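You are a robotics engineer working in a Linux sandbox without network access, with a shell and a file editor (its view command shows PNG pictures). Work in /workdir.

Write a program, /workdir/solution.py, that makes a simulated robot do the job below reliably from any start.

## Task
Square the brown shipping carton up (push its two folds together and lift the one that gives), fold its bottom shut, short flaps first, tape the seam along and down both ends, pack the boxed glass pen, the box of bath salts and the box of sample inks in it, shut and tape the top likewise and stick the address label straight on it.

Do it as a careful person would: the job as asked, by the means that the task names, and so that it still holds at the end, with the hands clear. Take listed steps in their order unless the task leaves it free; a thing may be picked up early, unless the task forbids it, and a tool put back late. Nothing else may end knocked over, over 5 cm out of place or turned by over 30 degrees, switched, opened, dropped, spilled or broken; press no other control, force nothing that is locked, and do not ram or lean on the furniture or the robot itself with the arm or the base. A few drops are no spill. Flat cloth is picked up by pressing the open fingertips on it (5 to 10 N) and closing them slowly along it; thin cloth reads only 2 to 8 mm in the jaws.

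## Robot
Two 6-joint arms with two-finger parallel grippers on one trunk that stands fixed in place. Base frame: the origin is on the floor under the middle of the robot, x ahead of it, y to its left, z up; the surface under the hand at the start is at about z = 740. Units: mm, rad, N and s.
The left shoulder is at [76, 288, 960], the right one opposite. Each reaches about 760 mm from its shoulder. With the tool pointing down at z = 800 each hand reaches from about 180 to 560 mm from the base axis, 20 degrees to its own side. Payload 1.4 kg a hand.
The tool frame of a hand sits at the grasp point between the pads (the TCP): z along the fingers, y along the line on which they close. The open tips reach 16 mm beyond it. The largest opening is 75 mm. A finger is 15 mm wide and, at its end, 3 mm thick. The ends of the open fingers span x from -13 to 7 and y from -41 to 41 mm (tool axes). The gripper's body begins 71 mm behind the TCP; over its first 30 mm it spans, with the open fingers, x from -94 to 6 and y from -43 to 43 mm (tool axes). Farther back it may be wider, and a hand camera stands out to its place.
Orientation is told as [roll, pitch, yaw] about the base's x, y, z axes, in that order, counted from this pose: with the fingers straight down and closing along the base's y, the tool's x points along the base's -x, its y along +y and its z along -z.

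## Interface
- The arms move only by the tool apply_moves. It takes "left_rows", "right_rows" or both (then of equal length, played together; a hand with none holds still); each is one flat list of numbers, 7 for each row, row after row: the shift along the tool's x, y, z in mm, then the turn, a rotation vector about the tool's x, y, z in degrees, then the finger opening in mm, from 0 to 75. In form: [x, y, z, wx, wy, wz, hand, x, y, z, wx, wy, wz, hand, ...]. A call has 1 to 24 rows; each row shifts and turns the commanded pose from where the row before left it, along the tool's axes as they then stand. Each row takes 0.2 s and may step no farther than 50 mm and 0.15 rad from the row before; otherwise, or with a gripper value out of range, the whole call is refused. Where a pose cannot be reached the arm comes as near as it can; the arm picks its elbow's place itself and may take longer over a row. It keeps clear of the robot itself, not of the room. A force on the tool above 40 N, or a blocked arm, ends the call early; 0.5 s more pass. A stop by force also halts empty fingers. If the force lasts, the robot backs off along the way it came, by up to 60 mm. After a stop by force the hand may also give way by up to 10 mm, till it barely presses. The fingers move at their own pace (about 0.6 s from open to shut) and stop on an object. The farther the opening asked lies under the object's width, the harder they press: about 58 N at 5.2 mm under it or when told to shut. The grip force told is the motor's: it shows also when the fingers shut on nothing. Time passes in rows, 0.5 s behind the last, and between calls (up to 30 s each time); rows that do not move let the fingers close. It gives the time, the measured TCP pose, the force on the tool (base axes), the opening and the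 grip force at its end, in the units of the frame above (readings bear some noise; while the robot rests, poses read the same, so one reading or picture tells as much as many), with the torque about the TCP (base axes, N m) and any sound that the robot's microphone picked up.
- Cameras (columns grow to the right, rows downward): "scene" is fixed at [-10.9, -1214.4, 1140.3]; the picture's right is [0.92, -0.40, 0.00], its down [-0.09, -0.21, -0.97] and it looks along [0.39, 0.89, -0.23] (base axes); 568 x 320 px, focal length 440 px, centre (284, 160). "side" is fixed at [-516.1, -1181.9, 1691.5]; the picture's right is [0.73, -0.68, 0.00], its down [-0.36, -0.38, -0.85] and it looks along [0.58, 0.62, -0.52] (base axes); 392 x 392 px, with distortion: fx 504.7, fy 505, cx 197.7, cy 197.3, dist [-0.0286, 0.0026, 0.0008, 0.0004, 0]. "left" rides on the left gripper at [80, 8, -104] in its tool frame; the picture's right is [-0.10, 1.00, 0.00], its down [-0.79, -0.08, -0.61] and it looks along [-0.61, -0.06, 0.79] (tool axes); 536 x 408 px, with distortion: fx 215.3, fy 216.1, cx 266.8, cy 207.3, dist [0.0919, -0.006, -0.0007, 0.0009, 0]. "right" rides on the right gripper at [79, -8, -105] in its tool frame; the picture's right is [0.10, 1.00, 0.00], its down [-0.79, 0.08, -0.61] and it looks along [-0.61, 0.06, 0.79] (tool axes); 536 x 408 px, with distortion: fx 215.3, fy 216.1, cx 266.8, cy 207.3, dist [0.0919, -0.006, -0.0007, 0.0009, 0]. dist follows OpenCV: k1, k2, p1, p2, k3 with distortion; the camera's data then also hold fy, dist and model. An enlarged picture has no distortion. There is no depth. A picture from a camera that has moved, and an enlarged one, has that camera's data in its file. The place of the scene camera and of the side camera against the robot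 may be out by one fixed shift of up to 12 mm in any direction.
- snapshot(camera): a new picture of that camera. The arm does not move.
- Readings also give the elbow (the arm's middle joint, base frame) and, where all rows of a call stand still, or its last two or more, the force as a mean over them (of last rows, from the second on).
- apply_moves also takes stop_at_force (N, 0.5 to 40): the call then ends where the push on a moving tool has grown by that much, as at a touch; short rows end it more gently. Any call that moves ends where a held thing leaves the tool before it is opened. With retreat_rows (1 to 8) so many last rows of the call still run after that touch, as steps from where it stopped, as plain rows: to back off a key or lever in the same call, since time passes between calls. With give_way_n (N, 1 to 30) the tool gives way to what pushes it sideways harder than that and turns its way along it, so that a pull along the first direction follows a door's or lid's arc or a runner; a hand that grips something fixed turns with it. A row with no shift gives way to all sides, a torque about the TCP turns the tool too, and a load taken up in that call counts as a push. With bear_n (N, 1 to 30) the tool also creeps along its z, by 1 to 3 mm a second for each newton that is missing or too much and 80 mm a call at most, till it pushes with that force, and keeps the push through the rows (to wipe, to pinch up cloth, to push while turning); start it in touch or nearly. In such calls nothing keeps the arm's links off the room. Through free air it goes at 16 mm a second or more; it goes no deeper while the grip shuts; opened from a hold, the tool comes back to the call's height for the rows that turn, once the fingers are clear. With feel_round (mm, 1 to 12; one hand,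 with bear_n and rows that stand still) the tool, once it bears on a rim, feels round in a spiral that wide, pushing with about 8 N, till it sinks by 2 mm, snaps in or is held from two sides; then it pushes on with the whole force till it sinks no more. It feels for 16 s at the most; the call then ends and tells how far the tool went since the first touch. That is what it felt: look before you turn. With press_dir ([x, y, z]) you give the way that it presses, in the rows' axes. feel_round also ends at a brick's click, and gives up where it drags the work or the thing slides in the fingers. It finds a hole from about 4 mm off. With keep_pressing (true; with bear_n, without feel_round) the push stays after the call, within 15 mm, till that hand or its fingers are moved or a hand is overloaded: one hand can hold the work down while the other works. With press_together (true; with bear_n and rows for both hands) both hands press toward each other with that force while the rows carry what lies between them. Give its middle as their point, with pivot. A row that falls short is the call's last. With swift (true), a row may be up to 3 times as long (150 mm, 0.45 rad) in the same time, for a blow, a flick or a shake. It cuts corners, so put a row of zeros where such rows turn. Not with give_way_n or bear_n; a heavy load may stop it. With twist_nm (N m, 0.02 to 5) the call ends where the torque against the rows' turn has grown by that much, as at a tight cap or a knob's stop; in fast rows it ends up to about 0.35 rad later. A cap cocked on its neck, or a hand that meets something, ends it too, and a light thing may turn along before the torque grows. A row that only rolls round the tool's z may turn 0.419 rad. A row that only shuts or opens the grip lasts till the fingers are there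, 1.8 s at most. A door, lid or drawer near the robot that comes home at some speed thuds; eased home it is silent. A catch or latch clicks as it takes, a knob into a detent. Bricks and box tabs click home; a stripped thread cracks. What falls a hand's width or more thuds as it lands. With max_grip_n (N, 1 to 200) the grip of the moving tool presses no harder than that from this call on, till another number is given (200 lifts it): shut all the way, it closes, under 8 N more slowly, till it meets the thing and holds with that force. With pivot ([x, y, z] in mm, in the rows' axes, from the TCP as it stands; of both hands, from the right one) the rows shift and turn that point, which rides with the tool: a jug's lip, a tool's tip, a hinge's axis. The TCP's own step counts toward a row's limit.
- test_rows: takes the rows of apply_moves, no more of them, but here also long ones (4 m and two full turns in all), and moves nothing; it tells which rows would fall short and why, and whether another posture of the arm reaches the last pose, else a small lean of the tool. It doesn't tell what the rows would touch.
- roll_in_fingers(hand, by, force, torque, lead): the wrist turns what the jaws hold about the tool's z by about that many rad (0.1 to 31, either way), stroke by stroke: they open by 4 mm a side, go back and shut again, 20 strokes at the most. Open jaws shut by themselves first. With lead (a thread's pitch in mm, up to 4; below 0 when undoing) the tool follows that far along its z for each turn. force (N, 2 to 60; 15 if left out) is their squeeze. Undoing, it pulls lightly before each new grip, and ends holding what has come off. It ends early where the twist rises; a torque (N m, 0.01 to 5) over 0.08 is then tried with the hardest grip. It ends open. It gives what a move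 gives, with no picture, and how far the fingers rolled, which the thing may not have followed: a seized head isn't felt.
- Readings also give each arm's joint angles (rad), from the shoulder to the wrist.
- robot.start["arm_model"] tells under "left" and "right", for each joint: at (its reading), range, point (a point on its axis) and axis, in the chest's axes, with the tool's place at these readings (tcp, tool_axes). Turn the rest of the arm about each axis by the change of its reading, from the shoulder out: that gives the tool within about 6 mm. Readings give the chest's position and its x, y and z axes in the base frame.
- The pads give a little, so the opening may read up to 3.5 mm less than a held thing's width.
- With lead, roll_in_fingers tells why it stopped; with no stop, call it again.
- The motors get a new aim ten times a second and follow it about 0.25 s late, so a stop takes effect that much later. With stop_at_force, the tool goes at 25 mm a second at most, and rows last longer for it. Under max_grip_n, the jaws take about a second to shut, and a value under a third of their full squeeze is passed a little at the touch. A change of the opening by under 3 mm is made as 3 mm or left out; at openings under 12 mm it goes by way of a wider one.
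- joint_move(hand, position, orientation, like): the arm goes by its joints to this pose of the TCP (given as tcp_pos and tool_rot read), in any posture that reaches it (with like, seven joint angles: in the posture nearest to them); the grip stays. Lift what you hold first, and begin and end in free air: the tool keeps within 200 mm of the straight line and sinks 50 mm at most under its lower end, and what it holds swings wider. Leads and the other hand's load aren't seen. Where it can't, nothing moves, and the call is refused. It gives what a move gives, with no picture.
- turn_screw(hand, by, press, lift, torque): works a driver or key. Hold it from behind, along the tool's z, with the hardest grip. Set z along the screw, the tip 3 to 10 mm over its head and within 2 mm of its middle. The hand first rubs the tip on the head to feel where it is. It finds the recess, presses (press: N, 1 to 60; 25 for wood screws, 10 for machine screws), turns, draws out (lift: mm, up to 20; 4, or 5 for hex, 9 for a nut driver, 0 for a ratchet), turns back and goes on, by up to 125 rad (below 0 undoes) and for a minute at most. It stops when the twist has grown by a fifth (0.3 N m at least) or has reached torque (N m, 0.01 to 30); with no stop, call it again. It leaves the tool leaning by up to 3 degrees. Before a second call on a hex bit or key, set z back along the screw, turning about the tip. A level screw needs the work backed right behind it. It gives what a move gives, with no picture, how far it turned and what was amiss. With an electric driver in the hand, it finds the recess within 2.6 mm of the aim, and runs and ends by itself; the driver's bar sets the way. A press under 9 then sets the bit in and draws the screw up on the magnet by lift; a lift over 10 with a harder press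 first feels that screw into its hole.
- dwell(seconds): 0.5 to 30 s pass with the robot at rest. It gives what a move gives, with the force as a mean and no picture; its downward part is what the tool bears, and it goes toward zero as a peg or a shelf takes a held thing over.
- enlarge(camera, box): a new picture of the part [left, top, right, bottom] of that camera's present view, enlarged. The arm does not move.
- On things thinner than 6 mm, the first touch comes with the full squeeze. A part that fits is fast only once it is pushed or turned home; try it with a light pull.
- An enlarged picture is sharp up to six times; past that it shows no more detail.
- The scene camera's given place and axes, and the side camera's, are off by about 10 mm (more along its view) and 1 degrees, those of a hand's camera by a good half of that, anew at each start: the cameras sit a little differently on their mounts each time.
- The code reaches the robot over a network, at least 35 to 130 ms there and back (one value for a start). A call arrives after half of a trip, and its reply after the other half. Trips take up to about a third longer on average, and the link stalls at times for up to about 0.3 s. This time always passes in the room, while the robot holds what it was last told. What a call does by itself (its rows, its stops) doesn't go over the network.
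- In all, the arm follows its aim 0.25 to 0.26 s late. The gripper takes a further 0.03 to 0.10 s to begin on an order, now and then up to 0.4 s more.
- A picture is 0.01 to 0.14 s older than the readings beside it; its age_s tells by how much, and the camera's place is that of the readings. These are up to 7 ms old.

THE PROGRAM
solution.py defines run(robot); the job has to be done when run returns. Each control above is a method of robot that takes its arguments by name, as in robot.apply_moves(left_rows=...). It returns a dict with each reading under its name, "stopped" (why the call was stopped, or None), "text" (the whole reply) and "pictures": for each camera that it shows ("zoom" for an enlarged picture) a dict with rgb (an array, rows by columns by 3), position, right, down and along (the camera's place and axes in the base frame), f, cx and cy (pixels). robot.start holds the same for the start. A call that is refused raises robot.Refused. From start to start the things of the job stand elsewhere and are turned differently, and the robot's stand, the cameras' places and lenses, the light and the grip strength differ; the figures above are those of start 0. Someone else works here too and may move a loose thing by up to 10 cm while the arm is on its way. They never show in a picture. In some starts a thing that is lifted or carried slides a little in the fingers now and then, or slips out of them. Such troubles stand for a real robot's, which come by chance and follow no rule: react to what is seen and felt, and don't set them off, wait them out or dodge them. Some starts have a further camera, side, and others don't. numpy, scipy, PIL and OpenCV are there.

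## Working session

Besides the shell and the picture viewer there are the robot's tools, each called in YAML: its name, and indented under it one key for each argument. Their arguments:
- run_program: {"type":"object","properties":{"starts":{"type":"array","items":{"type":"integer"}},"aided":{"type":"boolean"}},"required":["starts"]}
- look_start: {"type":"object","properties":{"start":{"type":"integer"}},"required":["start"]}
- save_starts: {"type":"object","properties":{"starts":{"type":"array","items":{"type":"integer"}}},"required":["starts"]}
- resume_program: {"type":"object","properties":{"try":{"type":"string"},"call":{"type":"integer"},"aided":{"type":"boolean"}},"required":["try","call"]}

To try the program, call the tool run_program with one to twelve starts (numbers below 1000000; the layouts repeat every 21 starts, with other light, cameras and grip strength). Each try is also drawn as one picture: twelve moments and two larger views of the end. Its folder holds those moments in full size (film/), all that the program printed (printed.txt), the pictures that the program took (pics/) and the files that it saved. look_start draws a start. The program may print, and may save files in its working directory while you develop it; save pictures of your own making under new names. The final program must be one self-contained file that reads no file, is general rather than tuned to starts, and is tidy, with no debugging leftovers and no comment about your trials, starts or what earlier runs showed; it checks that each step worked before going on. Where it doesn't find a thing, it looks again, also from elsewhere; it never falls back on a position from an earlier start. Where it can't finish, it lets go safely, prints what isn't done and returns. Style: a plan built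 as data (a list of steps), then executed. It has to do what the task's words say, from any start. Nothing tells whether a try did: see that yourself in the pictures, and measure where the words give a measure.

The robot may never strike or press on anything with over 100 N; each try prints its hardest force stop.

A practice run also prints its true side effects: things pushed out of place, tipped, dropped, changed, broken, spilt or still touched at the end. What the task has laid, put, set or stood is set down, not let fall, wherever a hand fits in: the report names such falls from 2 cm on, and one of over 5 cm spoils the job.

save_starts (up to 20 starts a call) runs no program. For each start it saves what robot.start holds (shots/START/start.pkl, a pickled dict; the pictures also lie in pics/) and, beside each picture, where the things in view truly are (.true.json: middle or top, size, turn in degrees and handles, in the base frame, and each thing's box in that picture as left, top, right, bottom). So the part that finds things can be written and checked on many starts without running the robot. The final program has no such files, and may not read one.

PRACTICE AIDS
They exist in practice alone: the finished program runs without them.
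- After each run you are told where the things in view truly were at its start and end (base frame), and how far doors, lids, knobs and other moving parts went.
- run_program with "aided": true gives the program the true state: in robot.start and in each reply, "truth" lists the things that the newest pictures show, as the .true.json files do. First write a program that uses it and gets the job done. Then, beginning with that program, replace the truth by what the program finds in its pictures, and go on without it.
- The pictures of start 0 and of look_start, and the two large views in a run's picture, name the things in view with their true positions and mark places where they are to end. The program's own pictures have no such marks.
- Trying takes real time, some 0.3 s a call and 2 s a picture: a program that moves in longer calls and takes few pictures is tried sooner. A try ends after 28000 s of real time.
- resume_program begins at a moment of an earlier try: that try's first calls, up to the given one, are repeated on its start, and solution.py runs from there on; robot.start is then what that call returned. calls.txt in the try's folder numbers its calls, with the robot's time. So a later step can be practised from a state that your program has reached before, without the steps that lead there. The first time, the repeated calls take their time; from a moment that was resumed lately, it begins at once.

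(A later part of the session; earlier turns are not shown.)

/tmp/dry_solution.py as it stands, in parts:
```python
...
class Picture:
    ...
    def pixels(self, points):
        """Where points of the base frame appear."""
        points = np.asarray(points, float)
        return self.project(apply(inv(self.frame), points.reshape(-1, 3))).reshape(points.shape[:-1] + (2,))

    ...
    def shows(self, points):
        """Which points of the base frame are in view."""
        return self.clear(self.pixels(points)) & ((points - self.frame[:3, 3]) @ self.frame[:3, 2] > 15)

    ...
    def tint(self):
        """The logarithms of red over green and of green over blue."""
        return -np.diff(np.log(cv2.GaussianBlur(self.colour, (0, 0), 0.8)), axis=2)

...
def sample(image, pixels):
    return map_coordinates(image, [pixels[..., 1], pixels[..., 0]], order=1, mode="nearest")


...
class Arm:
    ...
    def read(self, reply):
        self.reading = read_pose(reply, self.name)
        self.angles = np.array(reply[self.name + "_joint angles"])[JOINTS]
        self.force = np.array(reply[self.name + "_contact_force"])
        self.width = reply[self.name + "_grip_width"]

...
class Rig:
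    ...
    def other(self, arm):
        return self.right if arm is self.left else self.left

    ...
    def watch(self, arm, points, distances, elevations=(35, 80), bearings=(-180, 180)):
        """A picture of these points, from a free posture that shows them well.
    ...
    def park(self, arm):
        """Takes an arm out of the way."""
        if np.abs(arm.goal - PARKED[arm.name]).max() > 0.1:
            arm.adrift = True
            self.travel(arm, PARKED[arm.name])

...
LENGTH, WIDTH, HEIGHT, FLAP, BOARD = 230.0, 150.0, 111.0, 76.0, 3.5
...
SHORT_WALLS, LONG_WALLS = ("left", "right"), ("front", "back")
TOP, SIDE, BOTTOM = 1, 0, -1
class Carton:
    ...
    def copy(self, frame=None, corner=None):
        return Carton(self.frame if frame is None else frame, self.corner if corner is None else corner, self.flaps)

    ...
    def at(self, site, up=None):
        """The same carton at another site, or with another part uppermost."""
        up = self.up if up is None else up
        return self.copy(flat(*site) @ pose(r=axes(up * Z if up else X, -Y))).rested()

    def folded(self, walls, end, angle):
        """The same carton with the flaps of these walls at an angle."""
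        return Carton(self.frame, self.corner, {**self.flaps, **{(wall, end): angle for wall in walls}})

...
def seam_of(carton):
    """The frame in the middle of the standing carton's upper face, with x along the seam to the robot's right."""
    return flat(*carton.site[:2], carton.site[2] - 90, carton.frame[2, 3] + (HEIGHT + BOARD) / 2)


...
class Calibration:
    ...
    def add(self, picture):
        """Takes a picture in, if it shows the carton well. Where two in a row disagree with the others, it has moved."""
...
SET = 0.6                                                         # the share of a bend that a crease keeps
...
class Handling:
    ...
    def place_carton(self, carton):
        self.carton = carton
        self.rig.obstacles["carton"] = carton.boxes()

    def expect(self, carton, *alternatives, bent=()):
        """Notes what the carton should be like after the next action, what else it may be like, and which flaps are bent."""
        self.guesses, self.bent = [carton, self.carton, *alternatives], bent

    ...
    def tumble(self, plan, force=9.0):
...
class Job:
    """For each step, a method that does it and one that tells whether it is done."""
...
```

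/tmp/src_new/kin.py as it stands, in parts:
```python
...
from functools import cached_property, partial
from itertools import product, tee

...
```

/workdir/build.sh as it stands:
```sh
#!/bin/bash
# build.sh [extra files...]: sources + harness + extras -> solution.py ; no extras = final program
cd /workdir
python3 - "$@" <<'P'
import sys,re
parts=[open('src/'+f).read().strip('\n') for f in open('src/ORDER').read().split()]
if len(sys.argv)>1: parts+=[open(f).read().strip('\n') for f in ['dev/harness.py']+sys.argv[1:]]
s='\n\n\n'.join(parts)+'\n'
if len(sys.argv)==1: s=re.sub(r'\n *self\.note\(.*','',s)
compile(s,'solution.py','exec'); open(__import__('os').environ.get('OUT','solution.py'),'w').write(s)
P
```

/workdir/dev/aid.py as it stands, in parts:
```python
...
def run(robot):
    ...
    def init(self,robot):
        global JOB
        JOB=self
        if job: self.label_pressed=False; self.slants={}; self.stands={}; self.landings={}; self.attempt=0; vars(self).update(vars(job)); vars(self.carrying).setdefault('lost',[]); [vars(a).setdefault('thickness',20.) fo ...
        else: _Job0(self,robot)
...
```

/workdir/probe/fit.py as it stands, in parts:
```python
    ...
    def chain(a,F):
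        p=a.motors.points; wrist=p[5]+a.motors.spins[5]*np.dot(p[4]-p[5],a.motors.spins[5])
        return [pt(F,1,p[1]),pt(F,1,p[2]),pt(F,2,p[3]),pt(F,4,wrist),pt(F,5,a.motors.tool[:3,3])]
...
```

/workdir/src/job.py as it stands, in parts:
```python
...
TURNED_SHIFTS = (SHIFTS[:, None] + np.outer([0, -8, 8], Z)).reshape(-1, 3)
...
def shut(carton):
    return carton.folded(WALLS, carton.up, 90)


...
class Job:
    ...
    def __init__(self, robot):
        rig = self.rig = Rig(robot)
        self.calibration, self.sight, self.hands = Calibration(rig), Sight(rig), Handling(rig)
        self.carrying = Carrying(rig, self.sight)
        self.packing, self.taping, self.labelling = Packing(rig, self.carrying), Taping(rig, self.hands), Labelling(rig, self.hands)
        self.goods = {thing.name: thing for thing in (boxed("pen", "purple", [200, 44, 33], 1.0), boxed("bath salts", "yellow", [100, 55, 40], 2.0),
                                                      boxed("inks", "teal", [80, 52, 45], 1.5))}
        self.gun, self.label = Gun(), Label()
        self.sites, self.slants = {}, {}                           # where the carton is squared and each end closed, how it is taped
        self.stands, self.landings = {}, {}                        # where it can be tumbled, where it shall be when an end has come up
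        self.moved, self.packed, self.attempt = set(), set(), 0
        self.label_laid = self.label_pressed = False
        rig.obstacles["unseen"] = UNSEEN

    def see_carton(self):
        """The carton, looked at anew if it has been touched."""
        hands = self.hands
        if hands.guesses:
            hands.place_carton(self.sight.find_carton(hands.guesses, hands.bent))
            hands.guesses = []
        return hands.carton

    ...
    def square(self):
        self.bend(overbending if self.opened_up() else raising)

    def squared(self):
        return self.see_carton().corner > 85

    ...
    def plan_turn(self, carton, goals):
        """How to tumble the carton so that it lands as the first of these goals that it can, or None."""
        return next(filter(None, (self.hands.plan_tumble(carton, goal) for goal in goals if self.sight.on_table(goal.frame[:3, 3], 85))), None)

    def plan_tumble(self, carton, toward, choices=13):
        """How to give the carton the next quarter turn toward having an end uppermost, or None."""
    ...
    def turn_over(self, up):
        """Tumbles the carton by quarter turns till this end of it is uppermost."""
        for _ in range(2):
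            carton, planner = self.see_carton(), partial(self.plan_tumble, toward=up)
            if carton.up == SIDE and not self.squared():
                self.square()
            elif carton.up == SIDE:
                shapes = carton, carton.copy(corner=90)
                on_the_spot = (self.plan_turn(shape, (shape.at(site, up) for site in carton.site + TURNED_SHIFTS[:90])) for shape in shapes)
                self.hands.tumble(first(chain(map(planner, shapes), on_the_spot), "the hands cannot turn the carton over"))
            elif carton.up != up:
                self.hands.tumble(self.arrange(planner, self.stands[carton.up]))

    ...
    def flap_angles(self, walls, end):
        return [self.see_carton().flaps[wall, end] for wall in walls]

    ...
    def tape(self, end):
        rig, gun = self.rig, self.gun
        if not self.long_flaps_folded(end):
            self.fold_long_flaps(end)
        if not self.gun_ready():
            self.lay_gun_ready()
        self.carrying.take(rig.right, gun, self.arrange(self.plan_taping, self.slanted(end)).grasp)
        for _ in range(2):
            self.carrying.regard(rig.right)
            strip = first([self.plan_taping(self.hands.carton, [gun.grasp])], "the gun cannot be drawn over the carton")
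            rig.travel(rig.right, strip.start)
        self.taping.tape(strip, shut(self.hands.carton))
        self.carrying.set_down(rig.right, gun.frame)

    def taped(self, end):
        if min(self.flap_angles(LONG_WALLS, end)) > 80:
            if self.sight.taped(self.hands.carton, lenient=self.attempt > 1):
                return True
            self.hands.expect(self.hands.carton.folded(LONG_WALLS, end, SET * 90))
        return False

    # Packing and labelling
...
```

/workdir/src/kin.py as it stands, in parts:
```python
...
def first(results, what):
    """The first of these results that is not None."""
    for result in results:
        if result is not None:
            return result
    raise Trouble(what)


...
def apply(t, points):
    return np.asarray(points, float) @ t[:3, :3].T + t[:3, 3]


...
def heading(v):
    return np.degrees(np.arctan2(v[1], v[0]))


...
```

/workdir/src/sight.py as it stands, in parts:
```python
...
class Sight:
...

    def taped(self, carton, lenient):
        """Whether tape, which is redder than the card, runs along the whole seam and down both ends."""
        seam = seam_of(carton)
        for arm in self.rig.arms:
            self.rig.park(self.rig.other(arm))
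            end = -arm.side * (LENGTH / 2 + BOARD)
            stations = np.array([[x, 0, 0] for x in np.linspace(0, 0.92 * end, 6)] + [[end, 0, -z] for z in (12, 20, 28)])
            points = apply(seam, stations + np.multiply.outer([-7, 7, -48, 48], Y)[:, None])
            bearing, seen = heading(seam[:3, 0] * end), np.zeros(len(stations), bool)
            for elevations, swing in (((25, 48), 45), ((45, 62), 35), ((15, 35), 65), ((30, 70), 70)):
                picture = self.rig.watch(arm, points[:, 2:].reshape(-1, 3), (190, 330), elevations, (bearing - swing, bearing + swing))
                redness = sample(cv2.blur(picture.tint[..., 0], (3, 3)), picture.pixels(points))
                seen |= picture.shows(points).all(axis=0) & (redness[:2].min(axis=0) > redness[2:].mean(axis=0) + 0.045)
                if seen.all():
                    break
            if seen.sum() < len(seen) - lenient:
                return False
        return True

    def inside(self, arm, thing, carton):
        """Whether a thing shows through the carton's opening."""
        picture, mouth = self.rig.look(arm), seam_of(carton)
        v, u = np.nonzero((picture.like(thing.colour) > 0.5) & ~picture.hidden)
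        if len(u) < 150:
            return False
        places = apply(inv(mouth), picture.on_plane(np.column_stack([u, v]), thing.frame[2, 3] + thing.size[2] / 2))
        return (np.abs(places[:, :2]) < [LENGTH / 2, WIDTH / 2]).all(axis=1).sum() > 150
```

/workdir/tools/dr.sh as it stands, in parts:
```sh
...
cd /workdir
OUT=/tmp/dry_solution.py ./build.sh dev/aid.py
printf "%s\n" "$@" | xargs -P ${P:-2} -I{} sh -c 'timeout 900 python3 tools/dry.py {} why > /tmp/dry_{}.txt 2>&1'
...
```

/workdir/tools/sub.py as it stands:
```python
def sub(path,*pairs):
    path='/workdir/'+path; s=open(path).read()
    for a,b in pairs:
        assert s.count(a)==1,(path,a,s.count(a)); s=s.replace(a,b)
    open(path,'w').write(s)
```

View /tmp/m.png

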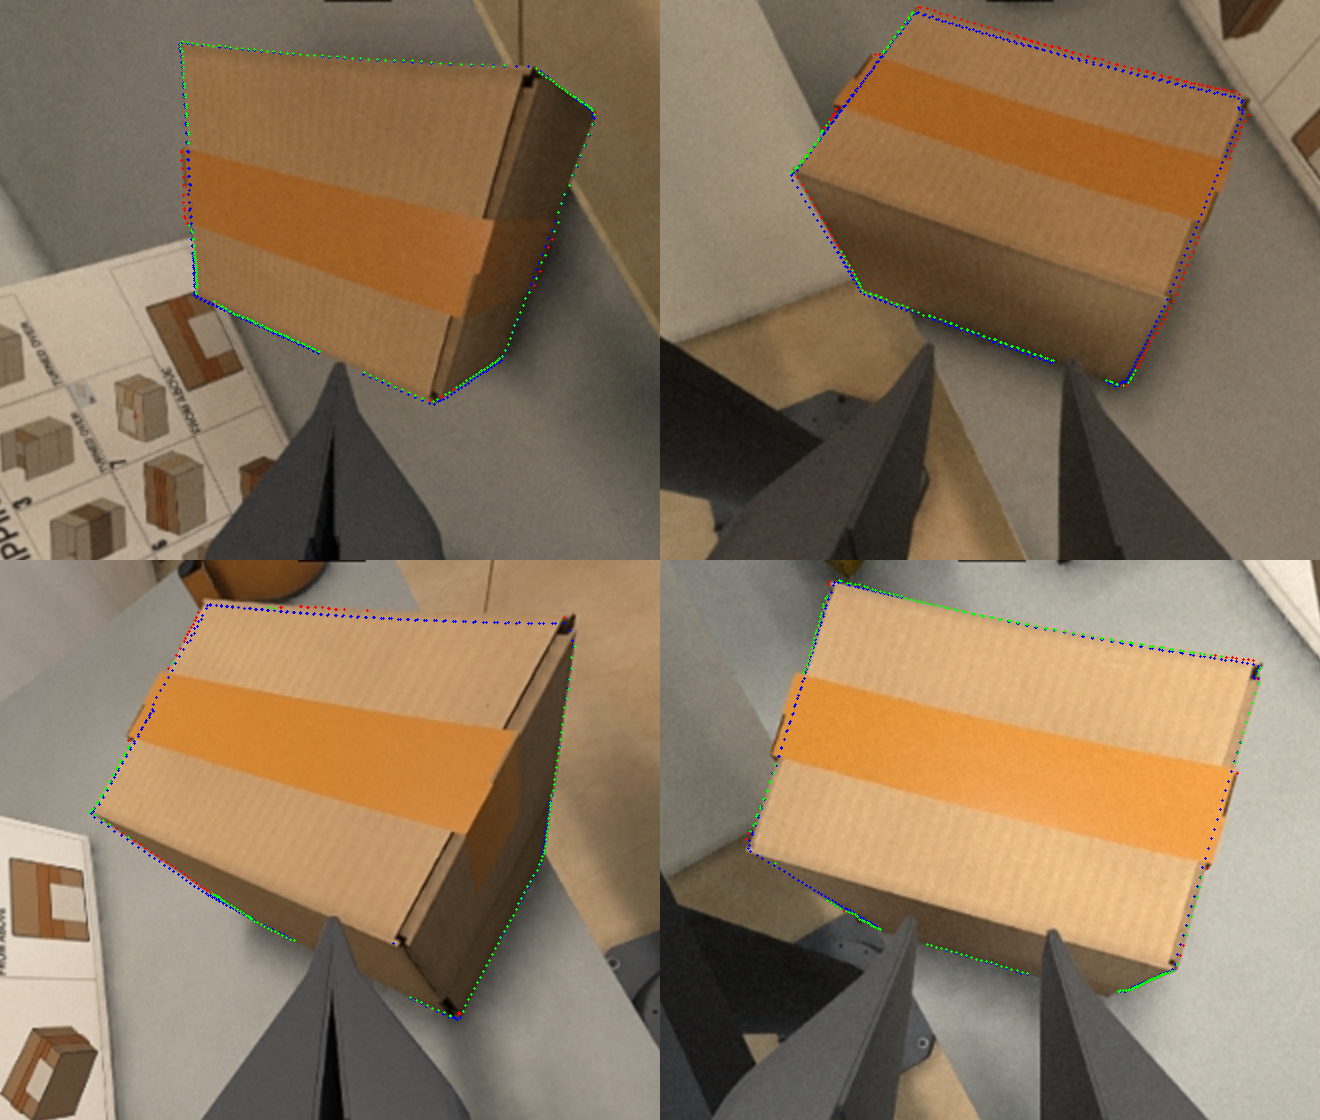

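```bash
cd /workdir && cp -r src src_old_105 && python3 - <<'EOF'
exec(open('/workdir/tools/sub.py').read())
s=open('src/sight.py').read()
a=s.index('    def taped(self, carton, lenient):'); b=s.index('    def inside(self, arm, thing, carton):')
s=s[:a]+'''    def taped(self, carton, lenient):
        """Whether tape, which is redder than the card, runs along the whole seam and down both ends. Each hand looks at its end."""
        seam, end = seam_of(carton), LENGTH / 2 + BOARD
        stations = np.array([[x, 0, 0] for x in np.linspace(-0.92, 0.92, 11) * end] + [[x, 0, -z] for x in (-end, end) for z in (12, 20, 28)])
        points, unseen = apply(seam, stations + np.multiply.outer([-7, 7, -48, 48], Y)[:, None]), np.ones(len(stations), bool)
        for arm in self.rig.arms:
            self.rig.park(self.rig.other(arm))
            near, bearing = arm.side * stations[:, 0] < 1, heading(-arm.side * seam[:3, 0])
            for elevations, swing in (((25, 48), 45), ((45, 62), 35), ((15, 35), 65), ((30, 70), 70)):
                picture = self.rig.watch(arm, points[:, near & unseen].reshape(-1, 3), (190, 330), elevations, (bearing - swing, bearing + swing))
                redness = sample(cv2.blur(picture.tint[..., 0], (3, 3)), picture.pixels(points))
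                shown = picture.shows(points).all(axis=0) & (near | (stations[:, 2] == 0))
                unseen &= ~(shown & (redness[:2].min(axis=0) > redness[2:].mean(axis=0) + 0.045))
                if not unseen[near].any():
                    break
        return unseen.sum() <= 2 * lenient

'''+s[b:]
open('src/sight.py','w').write(s)
sub('src/job.py',
('''        self.moved, self.packed, self.attempt = set(), set(), 0
''','''        self.moved, self.packed, self.ends_with_tape, self.attempt = set(), set(), set(), 0
'''),
('''        self.taping.tape(strip, shut(self.hands.carton))
''','''        self.ends_with_tape.add(end)
        self.taping.tape(strip, shut(self.hands.carton))
'''),
('''        if min(self.flap_angles(LONG_WALLS, end)) > 80:
            if self.sight.taped(self.hands.carton, lenient=self.attempt > 1):
                return True
            self.hands.expect(self.hands.carton.folded(LONG_WALLS, end, SET * 90))
        return False
''','''        """The tape tells better than the carton's outline whether the flaps are shut; where the two differ, it is measured anew."""
        hands, seems_shut = self.hands, min(self.flap_angles(LONG_WALLS, end)) > 80
        taped = end in self.ends_with_tape and self.sight.taped(hands.carton, lenient=self.attempt > 1)
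        if taped:
            hands.place_carton(shut(hands.carton))
        if taped != seems_shut:
            hands.expect(hands.carton.folded(LONG_WALLS, end, 90 if taped else SET * 90))
        return taped
'''),
('''        """Tumbles the carton by quarter turns till this end of it is uppermost."""
        for _ in range(2):
            carton, planner = self.see_carton(), partial(self.plan_tumble, toward=up)
            if carton.up == SIDE and not self.squared():
                self.square()
            elif carton.up == SIDE:
                shapes = carton, carton.copy(corner=90)
                on_the_spot = (self.plan_turn(shape, (shape.at(site, up) for site in carton.site + TURNED_SHIFTS[:90])) for shape in shapes)
                self.hands.tumble(first(chain(map(planner, shapes), on_the_spot), "the hands cannot turn the carton over"))
''','''        """Tumbles the carton by quarter turns till this end of it is uppermost. Where need be, it is taken for quite square."""
        def planner(carton):
            return self.plan_tumble(carton, up) or self.plan_tumble(carton.copy(corner=90), up)

        for _ in range(2):
            carton = self.see_carton()
            if carton.up == SIDE and not self.squared():
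                self.square()
            elif carton.up == SIDE:
                on_the_spot = (self.plan_turn(shape, (shape.at(site, up) for site in carton.site + TURNED_SHIFTS[:90]))
                               for shape in (carton, carton.copy(corner=90)))
                self.hands.tumble(planner(carton) or first(on_the_spot, "the hands cannot turn the carton over"))
'''))
sub('dev/aid.py',("self.label_pressed=False; self.slants={}","self.label_pressed=False; self.ends_with_tape=set(); self.slants={}"))
EOF
grep -n "chain(" src/*.py | head; grep -n "^from\|^import" src/kin.py; cat src/carrying.py
```

```text
6:import re
7:from collections import namedtuple
8:from contextlib import contextmanager, suppress
9:from functools import cached_property, partial
10:from itertools import chain, product, tee
12:import cv2
13:import numpy as np
14:from scipy.ndimage import gaussian_filter1d, map_coordinates
15:from scipy.spatial.transform import Rotation
# ----------------------------------------------------------------------------------------------------------------------
# Taking things and setting them down
# ----------------------------------------------------------------------------------------------------------------------

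HOVER = 60 * Z


def load_of(thing, grasp):
    return dict(held=moved(inv(grasp), thing.balls()), middle=inv(grasp)[:3, 3], weight=thing.weight, thickness=thing.width)


class Carrying:
    """Takes things and sets them down."""

    def __init__(self, rig, sight):
        self.rig, self.sight, self.loads, self.lost = rig, sight, {}, []

    def rate(self, arm, thing, frames, grasps, spare=16):
        """For each frame of the thing and each grasp, how awkward it is to take it there or to set it down."""
        tools = np.reshape(frames, (-1, 1, 4, 4)) @ np.reshape(grasps, (-1, 4, 4))
        costs, other = np.zeros(tools.shape[:2]), self.rig.other(arm)
        scene = dict(ignore=(thing.name, "table", "arm"), grip=min(thing.width + spare, 75), touched=[TABLE_TOP, other.hand_box(PARKED[other.name], 12)])
        for above in (0 * Z, HOVER):
            qs, slack = arm.chain.inverse(pose(above) @ tools)
            free = np.full(len(qs), -1.0)
            if (slack > 0).any():
                free[slack > 0] = self.rig.clearance(arm, qs[slack > 0], **scene)
            costs += np.where(free > 2, 60 * np.maximum(0.3 - slack, 0) ** 2 + 0.01 * np.maximum(25 - free, 0) ** 2, np.inf).reshape(costs.shape)
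        return costs

    def room_at(self, thing, frames):
        """For frames of a thing, how far it would be from all others; below 0 where it would not lie safely on the table."""
        balls, frames = thing.balls(), np.array(frames)
        centres = balls[:, :3] @ frames[:, :3, :3].transpose(0, 2, 1) + frames[:, None, :3, 3]
        room = np.min([(box.distance(centres) - balls[:, 3]).min(axis=1) for box in self.rig.besides(thing.name) + TRUNK], axis=0)
        return np.where(self.sight.on_table(frames[:, :3, 3], 40) & (self.sight.on_table(centres, 5).mean(axis=1) > 0.75), room, -50)

    def plan_move(self, arm, thing, grasps, grasp_costs, spots, spot_costs):
        """The best grasp with which to take the thing to one of these spots, and that spot; or None."""
        here = self.rate(arm, thing, thing.frame, grasps)[0] + grasp_costs
        usable = np.argsort(here)[:min(np.isfinite(here).sum(), 16)]
        room, spots = self.room_at(thing, spots), np.array(spots)
        spot_costs = np.where(room > 10, spot_costs + 0.005 * np.maximum(45 - room, 0) ** 2, np.inf)
        free = np.argsort(spot_costs)[:min(np.isfinite(spot_costs).sum(), 600)]
        if not len(usable) or not len(free):
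            return None
        costs = self.rate(arm, thing, spots[free], np.array(grasps)[usable]) + here[usable] + spot_costs[free, None]
        spot, grasp = np.unravel_index(costs.argmin(), costs.shape)
        return (grasps[usable[grasp]], spots[free[spot]]) if np.isfinite(costs.min()) else None

    def hover(self, arm, thing, grasp):
        """Takes the open hand over the thing, and follows it till two looks agree on where it lies."""
        rig = self.rig
        for _ in range(5):
            spare = first((spare if np.isfinite(self.rate(arm, thing, thing.frame, grasp, spare)) else None for spare in (34, 24, 16)),
                          f"the {thing.name} no longer lies as the grasp needs it")
            rig.fingers({arm: min(thing.width + spare, 75)})
            rig.travel(arm, pose(HOVER) @ thing.frame @ grasp)
            rig.settle(arm)
            if self.sight.relook(arm, thing):
                return
        raise Trouble(f"the {thing.name} does not stay where it is seen")

    def take(self, arm, thing, grasp):
        rig = self.rig
        rig.park(rig.other(arm))
        self.hover(arm, thing, grasp)
        at, opening = thing.frame @ grasp, arm.grip
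        thing.home = thing.frame if thing.home is None else thing.home
        rig.straight({arm: [shifted(at, 0.7 * HOVER), shifted(at, 12 * Z)]}, step=15)
        if rig.settle(arm):
            rig.straight({arm: at}, rows=2)
            rig.settle(arm, within=1.5)
            rig.fingers({arm: 0}, max_grip_n=thing.squeeze)
        if arm.grip or not -5 < arm.width + 1 - thing.width < 5 + 25 * abs(at[2, 1]):
            rig.fingers({arm: opening}, max_grip_n=200)
            rig.straight({arm: shifted(at, HOVER)})
            self.sight.relook(arm, thing)
            raise Trouble(f"the hand has missed the {thing.name}")
        self.hold(arm, thing, inv(thing.frame) @ arm.tool)
        thing.seen_grasp = None
        thing.seen_grasp = self.sight.grasp_of(arm, thing)
        rig.straight({arm: shifted(at, HOVER)}, step=12)

    def hold(self, arm, thing, grasp):
        self.loads[arm], thing.grasp = thing, grasp
        self.rig.obstacles.pop(thing.name, None)
        vars(arm).update(load_of(thing, grasp))

    def regard(self, arm):
        """Looks whether the load has slid in the fingers, and tells so."""
        thing = self.loads[arm]
        seen = None if thing.seen_grasp is None else self.sight.grasp_of(arm, thing)
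        if seen is None or np.less(gap(seen, thing.seen_grasp), (2.5, 1.5)).all():
            return False
        self.hold(arm, thing, thing.grasp @ inv(thing.seen_grasp) @ seen)
        thing.seen_grasp = seen
        return True

    def let_go(self, arm, spare):
        arm.unload()
        arm.relax()
        self.rig.fingers({arm: min(self.loads.pop(arm).width + spare, 75)}, max_grip_n=200)

    def set_down(self, arm, frame):
        rig, thing = self.rig, self.loads[arm]
        rig.travel(arm, pose(HOVER) @ frame @ thing.grasp)
        self.regard(arm)
        at = frame @ thing.grasp
        rig.straight({arm: [shifted(at, 0.8 * HOVER), shifted(at, 8 * Z)]}, step=15)
        rig.settle(arm)
        rig.straight({arm: at}, {arm: -(thing.weight + 1) * Z}, rows=4, at=arm.middle)
        self.let_go(arm, 20)
        self.sight.place(thing, frame)
        rig.straight({arm: shifted(at, HOVER)}, step=15)
        self.sight.relook(arm, thing)

    def move(self, arm, thing, *choices):
        """Takes a thing to one of many spots, and tells whether it can. The choices are the arguments of plan_move."""
        plan = self.plan_move(arm, thing, *choices)
        if plan:
            self.take(arm, thing, plan[0])
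            self.set_down(arm, plan[1])
        return bool(plan)

    def plan_drag(self, arm, thing, grasps, grasp_costs):
        """The way of the fingertips that drag a box by its top to where the hand can take it, or None."""
        shifts = np.mgrid[-150:61:30, -120:121:30, 0:1].reshape(3, -1).T
        frames = np.array([shifted(thing.frame, shift) for shift in shifts])
        costs = (self.rate(arm, thing, frames, grasps, 34) + grasp_costs).min(axis=1) + np.linalg.norm(shifts, axis=1) / 20
        for k in np.argsort(costs)[:np.isfinite(costs).sum()]:
            stages = [thing.frame, *line([thing.frame, frames[k]])]
            room, tops = self.room_at(thing, stages), [apply(stage, thing.size / 2 * Z) for stage in stages]
            points = np.array([tops[0] + 25 * Z, *tops, tops[-1] + 25 * Z])
            way = room.min() >= min(room[0], 3) and self.rig.plan(arm, **fingertip_layers(points, np.tile(Z, (len(points), 1)), 40),
                                                                  grip=0, ignore=(thing.name, "arm"), room=3)
            if way:
                return way
        return None

    def drag(self, arm, thing, grasps, grasp_costs):
        rig = self.rig
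        rig.park(rig.other(arm))
        self.sight.inspect(arm, thing)
        way = first([self.plan_drag(arm, thing, grasps, grasp_costs)], f"the hand cannot get at the {thing.name}")
        shift = way.poses[-1, :3, 3] - way.poses[0, :3, 3]
        rig.fingers({arm: 0})
        rig.travel(arm, way.qs[0])
        rig.settle(arm)
        rig.straight({arm: way.poses[[1, 1]]}, {arm: [0 * Z, -4 * Z]}, rows=3)
        rig.straight({arm: way.poses[2:-1]}, {arm: 2 * unit(shift + 1e-6) - 4 * Z}, step=8)
        self.sight.place(thing, shifted(thing.frame, shift))
        rig.straight({arm: way.poses[-2:]}, rows=3)
        self.sight.inspect(arm, thing)

    def recover(self):
        """Backs the hands off. Sets down what they hold where they took it, and finds what has slipped out of them."""
        rig = self.rig
        rig.call("dwell", seconds=1)
        for arm, thing in list(self.loads.items()):
            if arm.has_lost_load():
                self.let_go(arm, 75)
                self.lost.append(thing)
                thing.frame = thing.lying(*arm.tool[:2, 3], 0)
        for arm in rig.arms:
            rig.withdraw(arm)
        for arm, thing in list(self.loads.items()):
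            self.set_down(arm, thing.frame)
        while self.lost:
            self.sight.search(self.lost[0])
            self.lost.pop(0)
```

```bash
cd /workdir && python3 - <<'EOF'
exec(open('/workdir/tools/sub.py').read())
sub('src/kin.py',('from itertools import chain, product, tee','from itertools import product, tee'))
sub('src/sight.py',('return unseen.sum() <= 2 * lenient','return unseen.sum() <= lenient'))
EOF
grep -n "[^.a-z_]chain[^_a-z]" src/*.py | grep -v "self.chain\|\"\"\"" | head; cat tools/dr.sh
./build.sh dev/aid.py && (time P=2 timeout 560 tools/dr.sh 0 12) 2>&1 | tail -30
```

```text
#!/bin/bash
# dr.sh N... : dry runs of the current sources, P at a time, short report
cd /workdir
OUT=/tmp/dry_solution.py ./build.sh dev/aid.py
printf "%s\n" "$@" | xargs -P ${P:-2} -I{} sh -c 'timeout 900 python3 tools/dry.py {} why > /tmp/dry_{}.txt 2>&1'
for n in "$@"; do echo "[$n] $(grep -o "sites .*" /tmp/dry/$n/log.txt | tr -d ' ')"; uniq /tmp/dry_$n.txt | tail -${T:-5} | cut -c1-170; done
[0] sites{1:[405,-165,3],-1:[400,-170,3],0:[365.0,-200.0,3.0]}{1:33,-1:40}{1:[360.0,-210.0,3.0],-1:[400.0,-170.0,3.0]}[405-1653]
Done.
0 dry: robot s 1107 cpu s 105
[12] sites{1:[450,-165,3],-1:[430,-170,3],0:[380.0,-200.0,-5.0]}{1:40,-1:40}{1:[405.0,-195.0,11.0],-1:[430.0,-170.0,11.0]}[450-1653]
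Done.
12 dry: robot s 1141 cpu s 100

real	1m46.218s
user	3m22.259s
sys	0m1.703s
```

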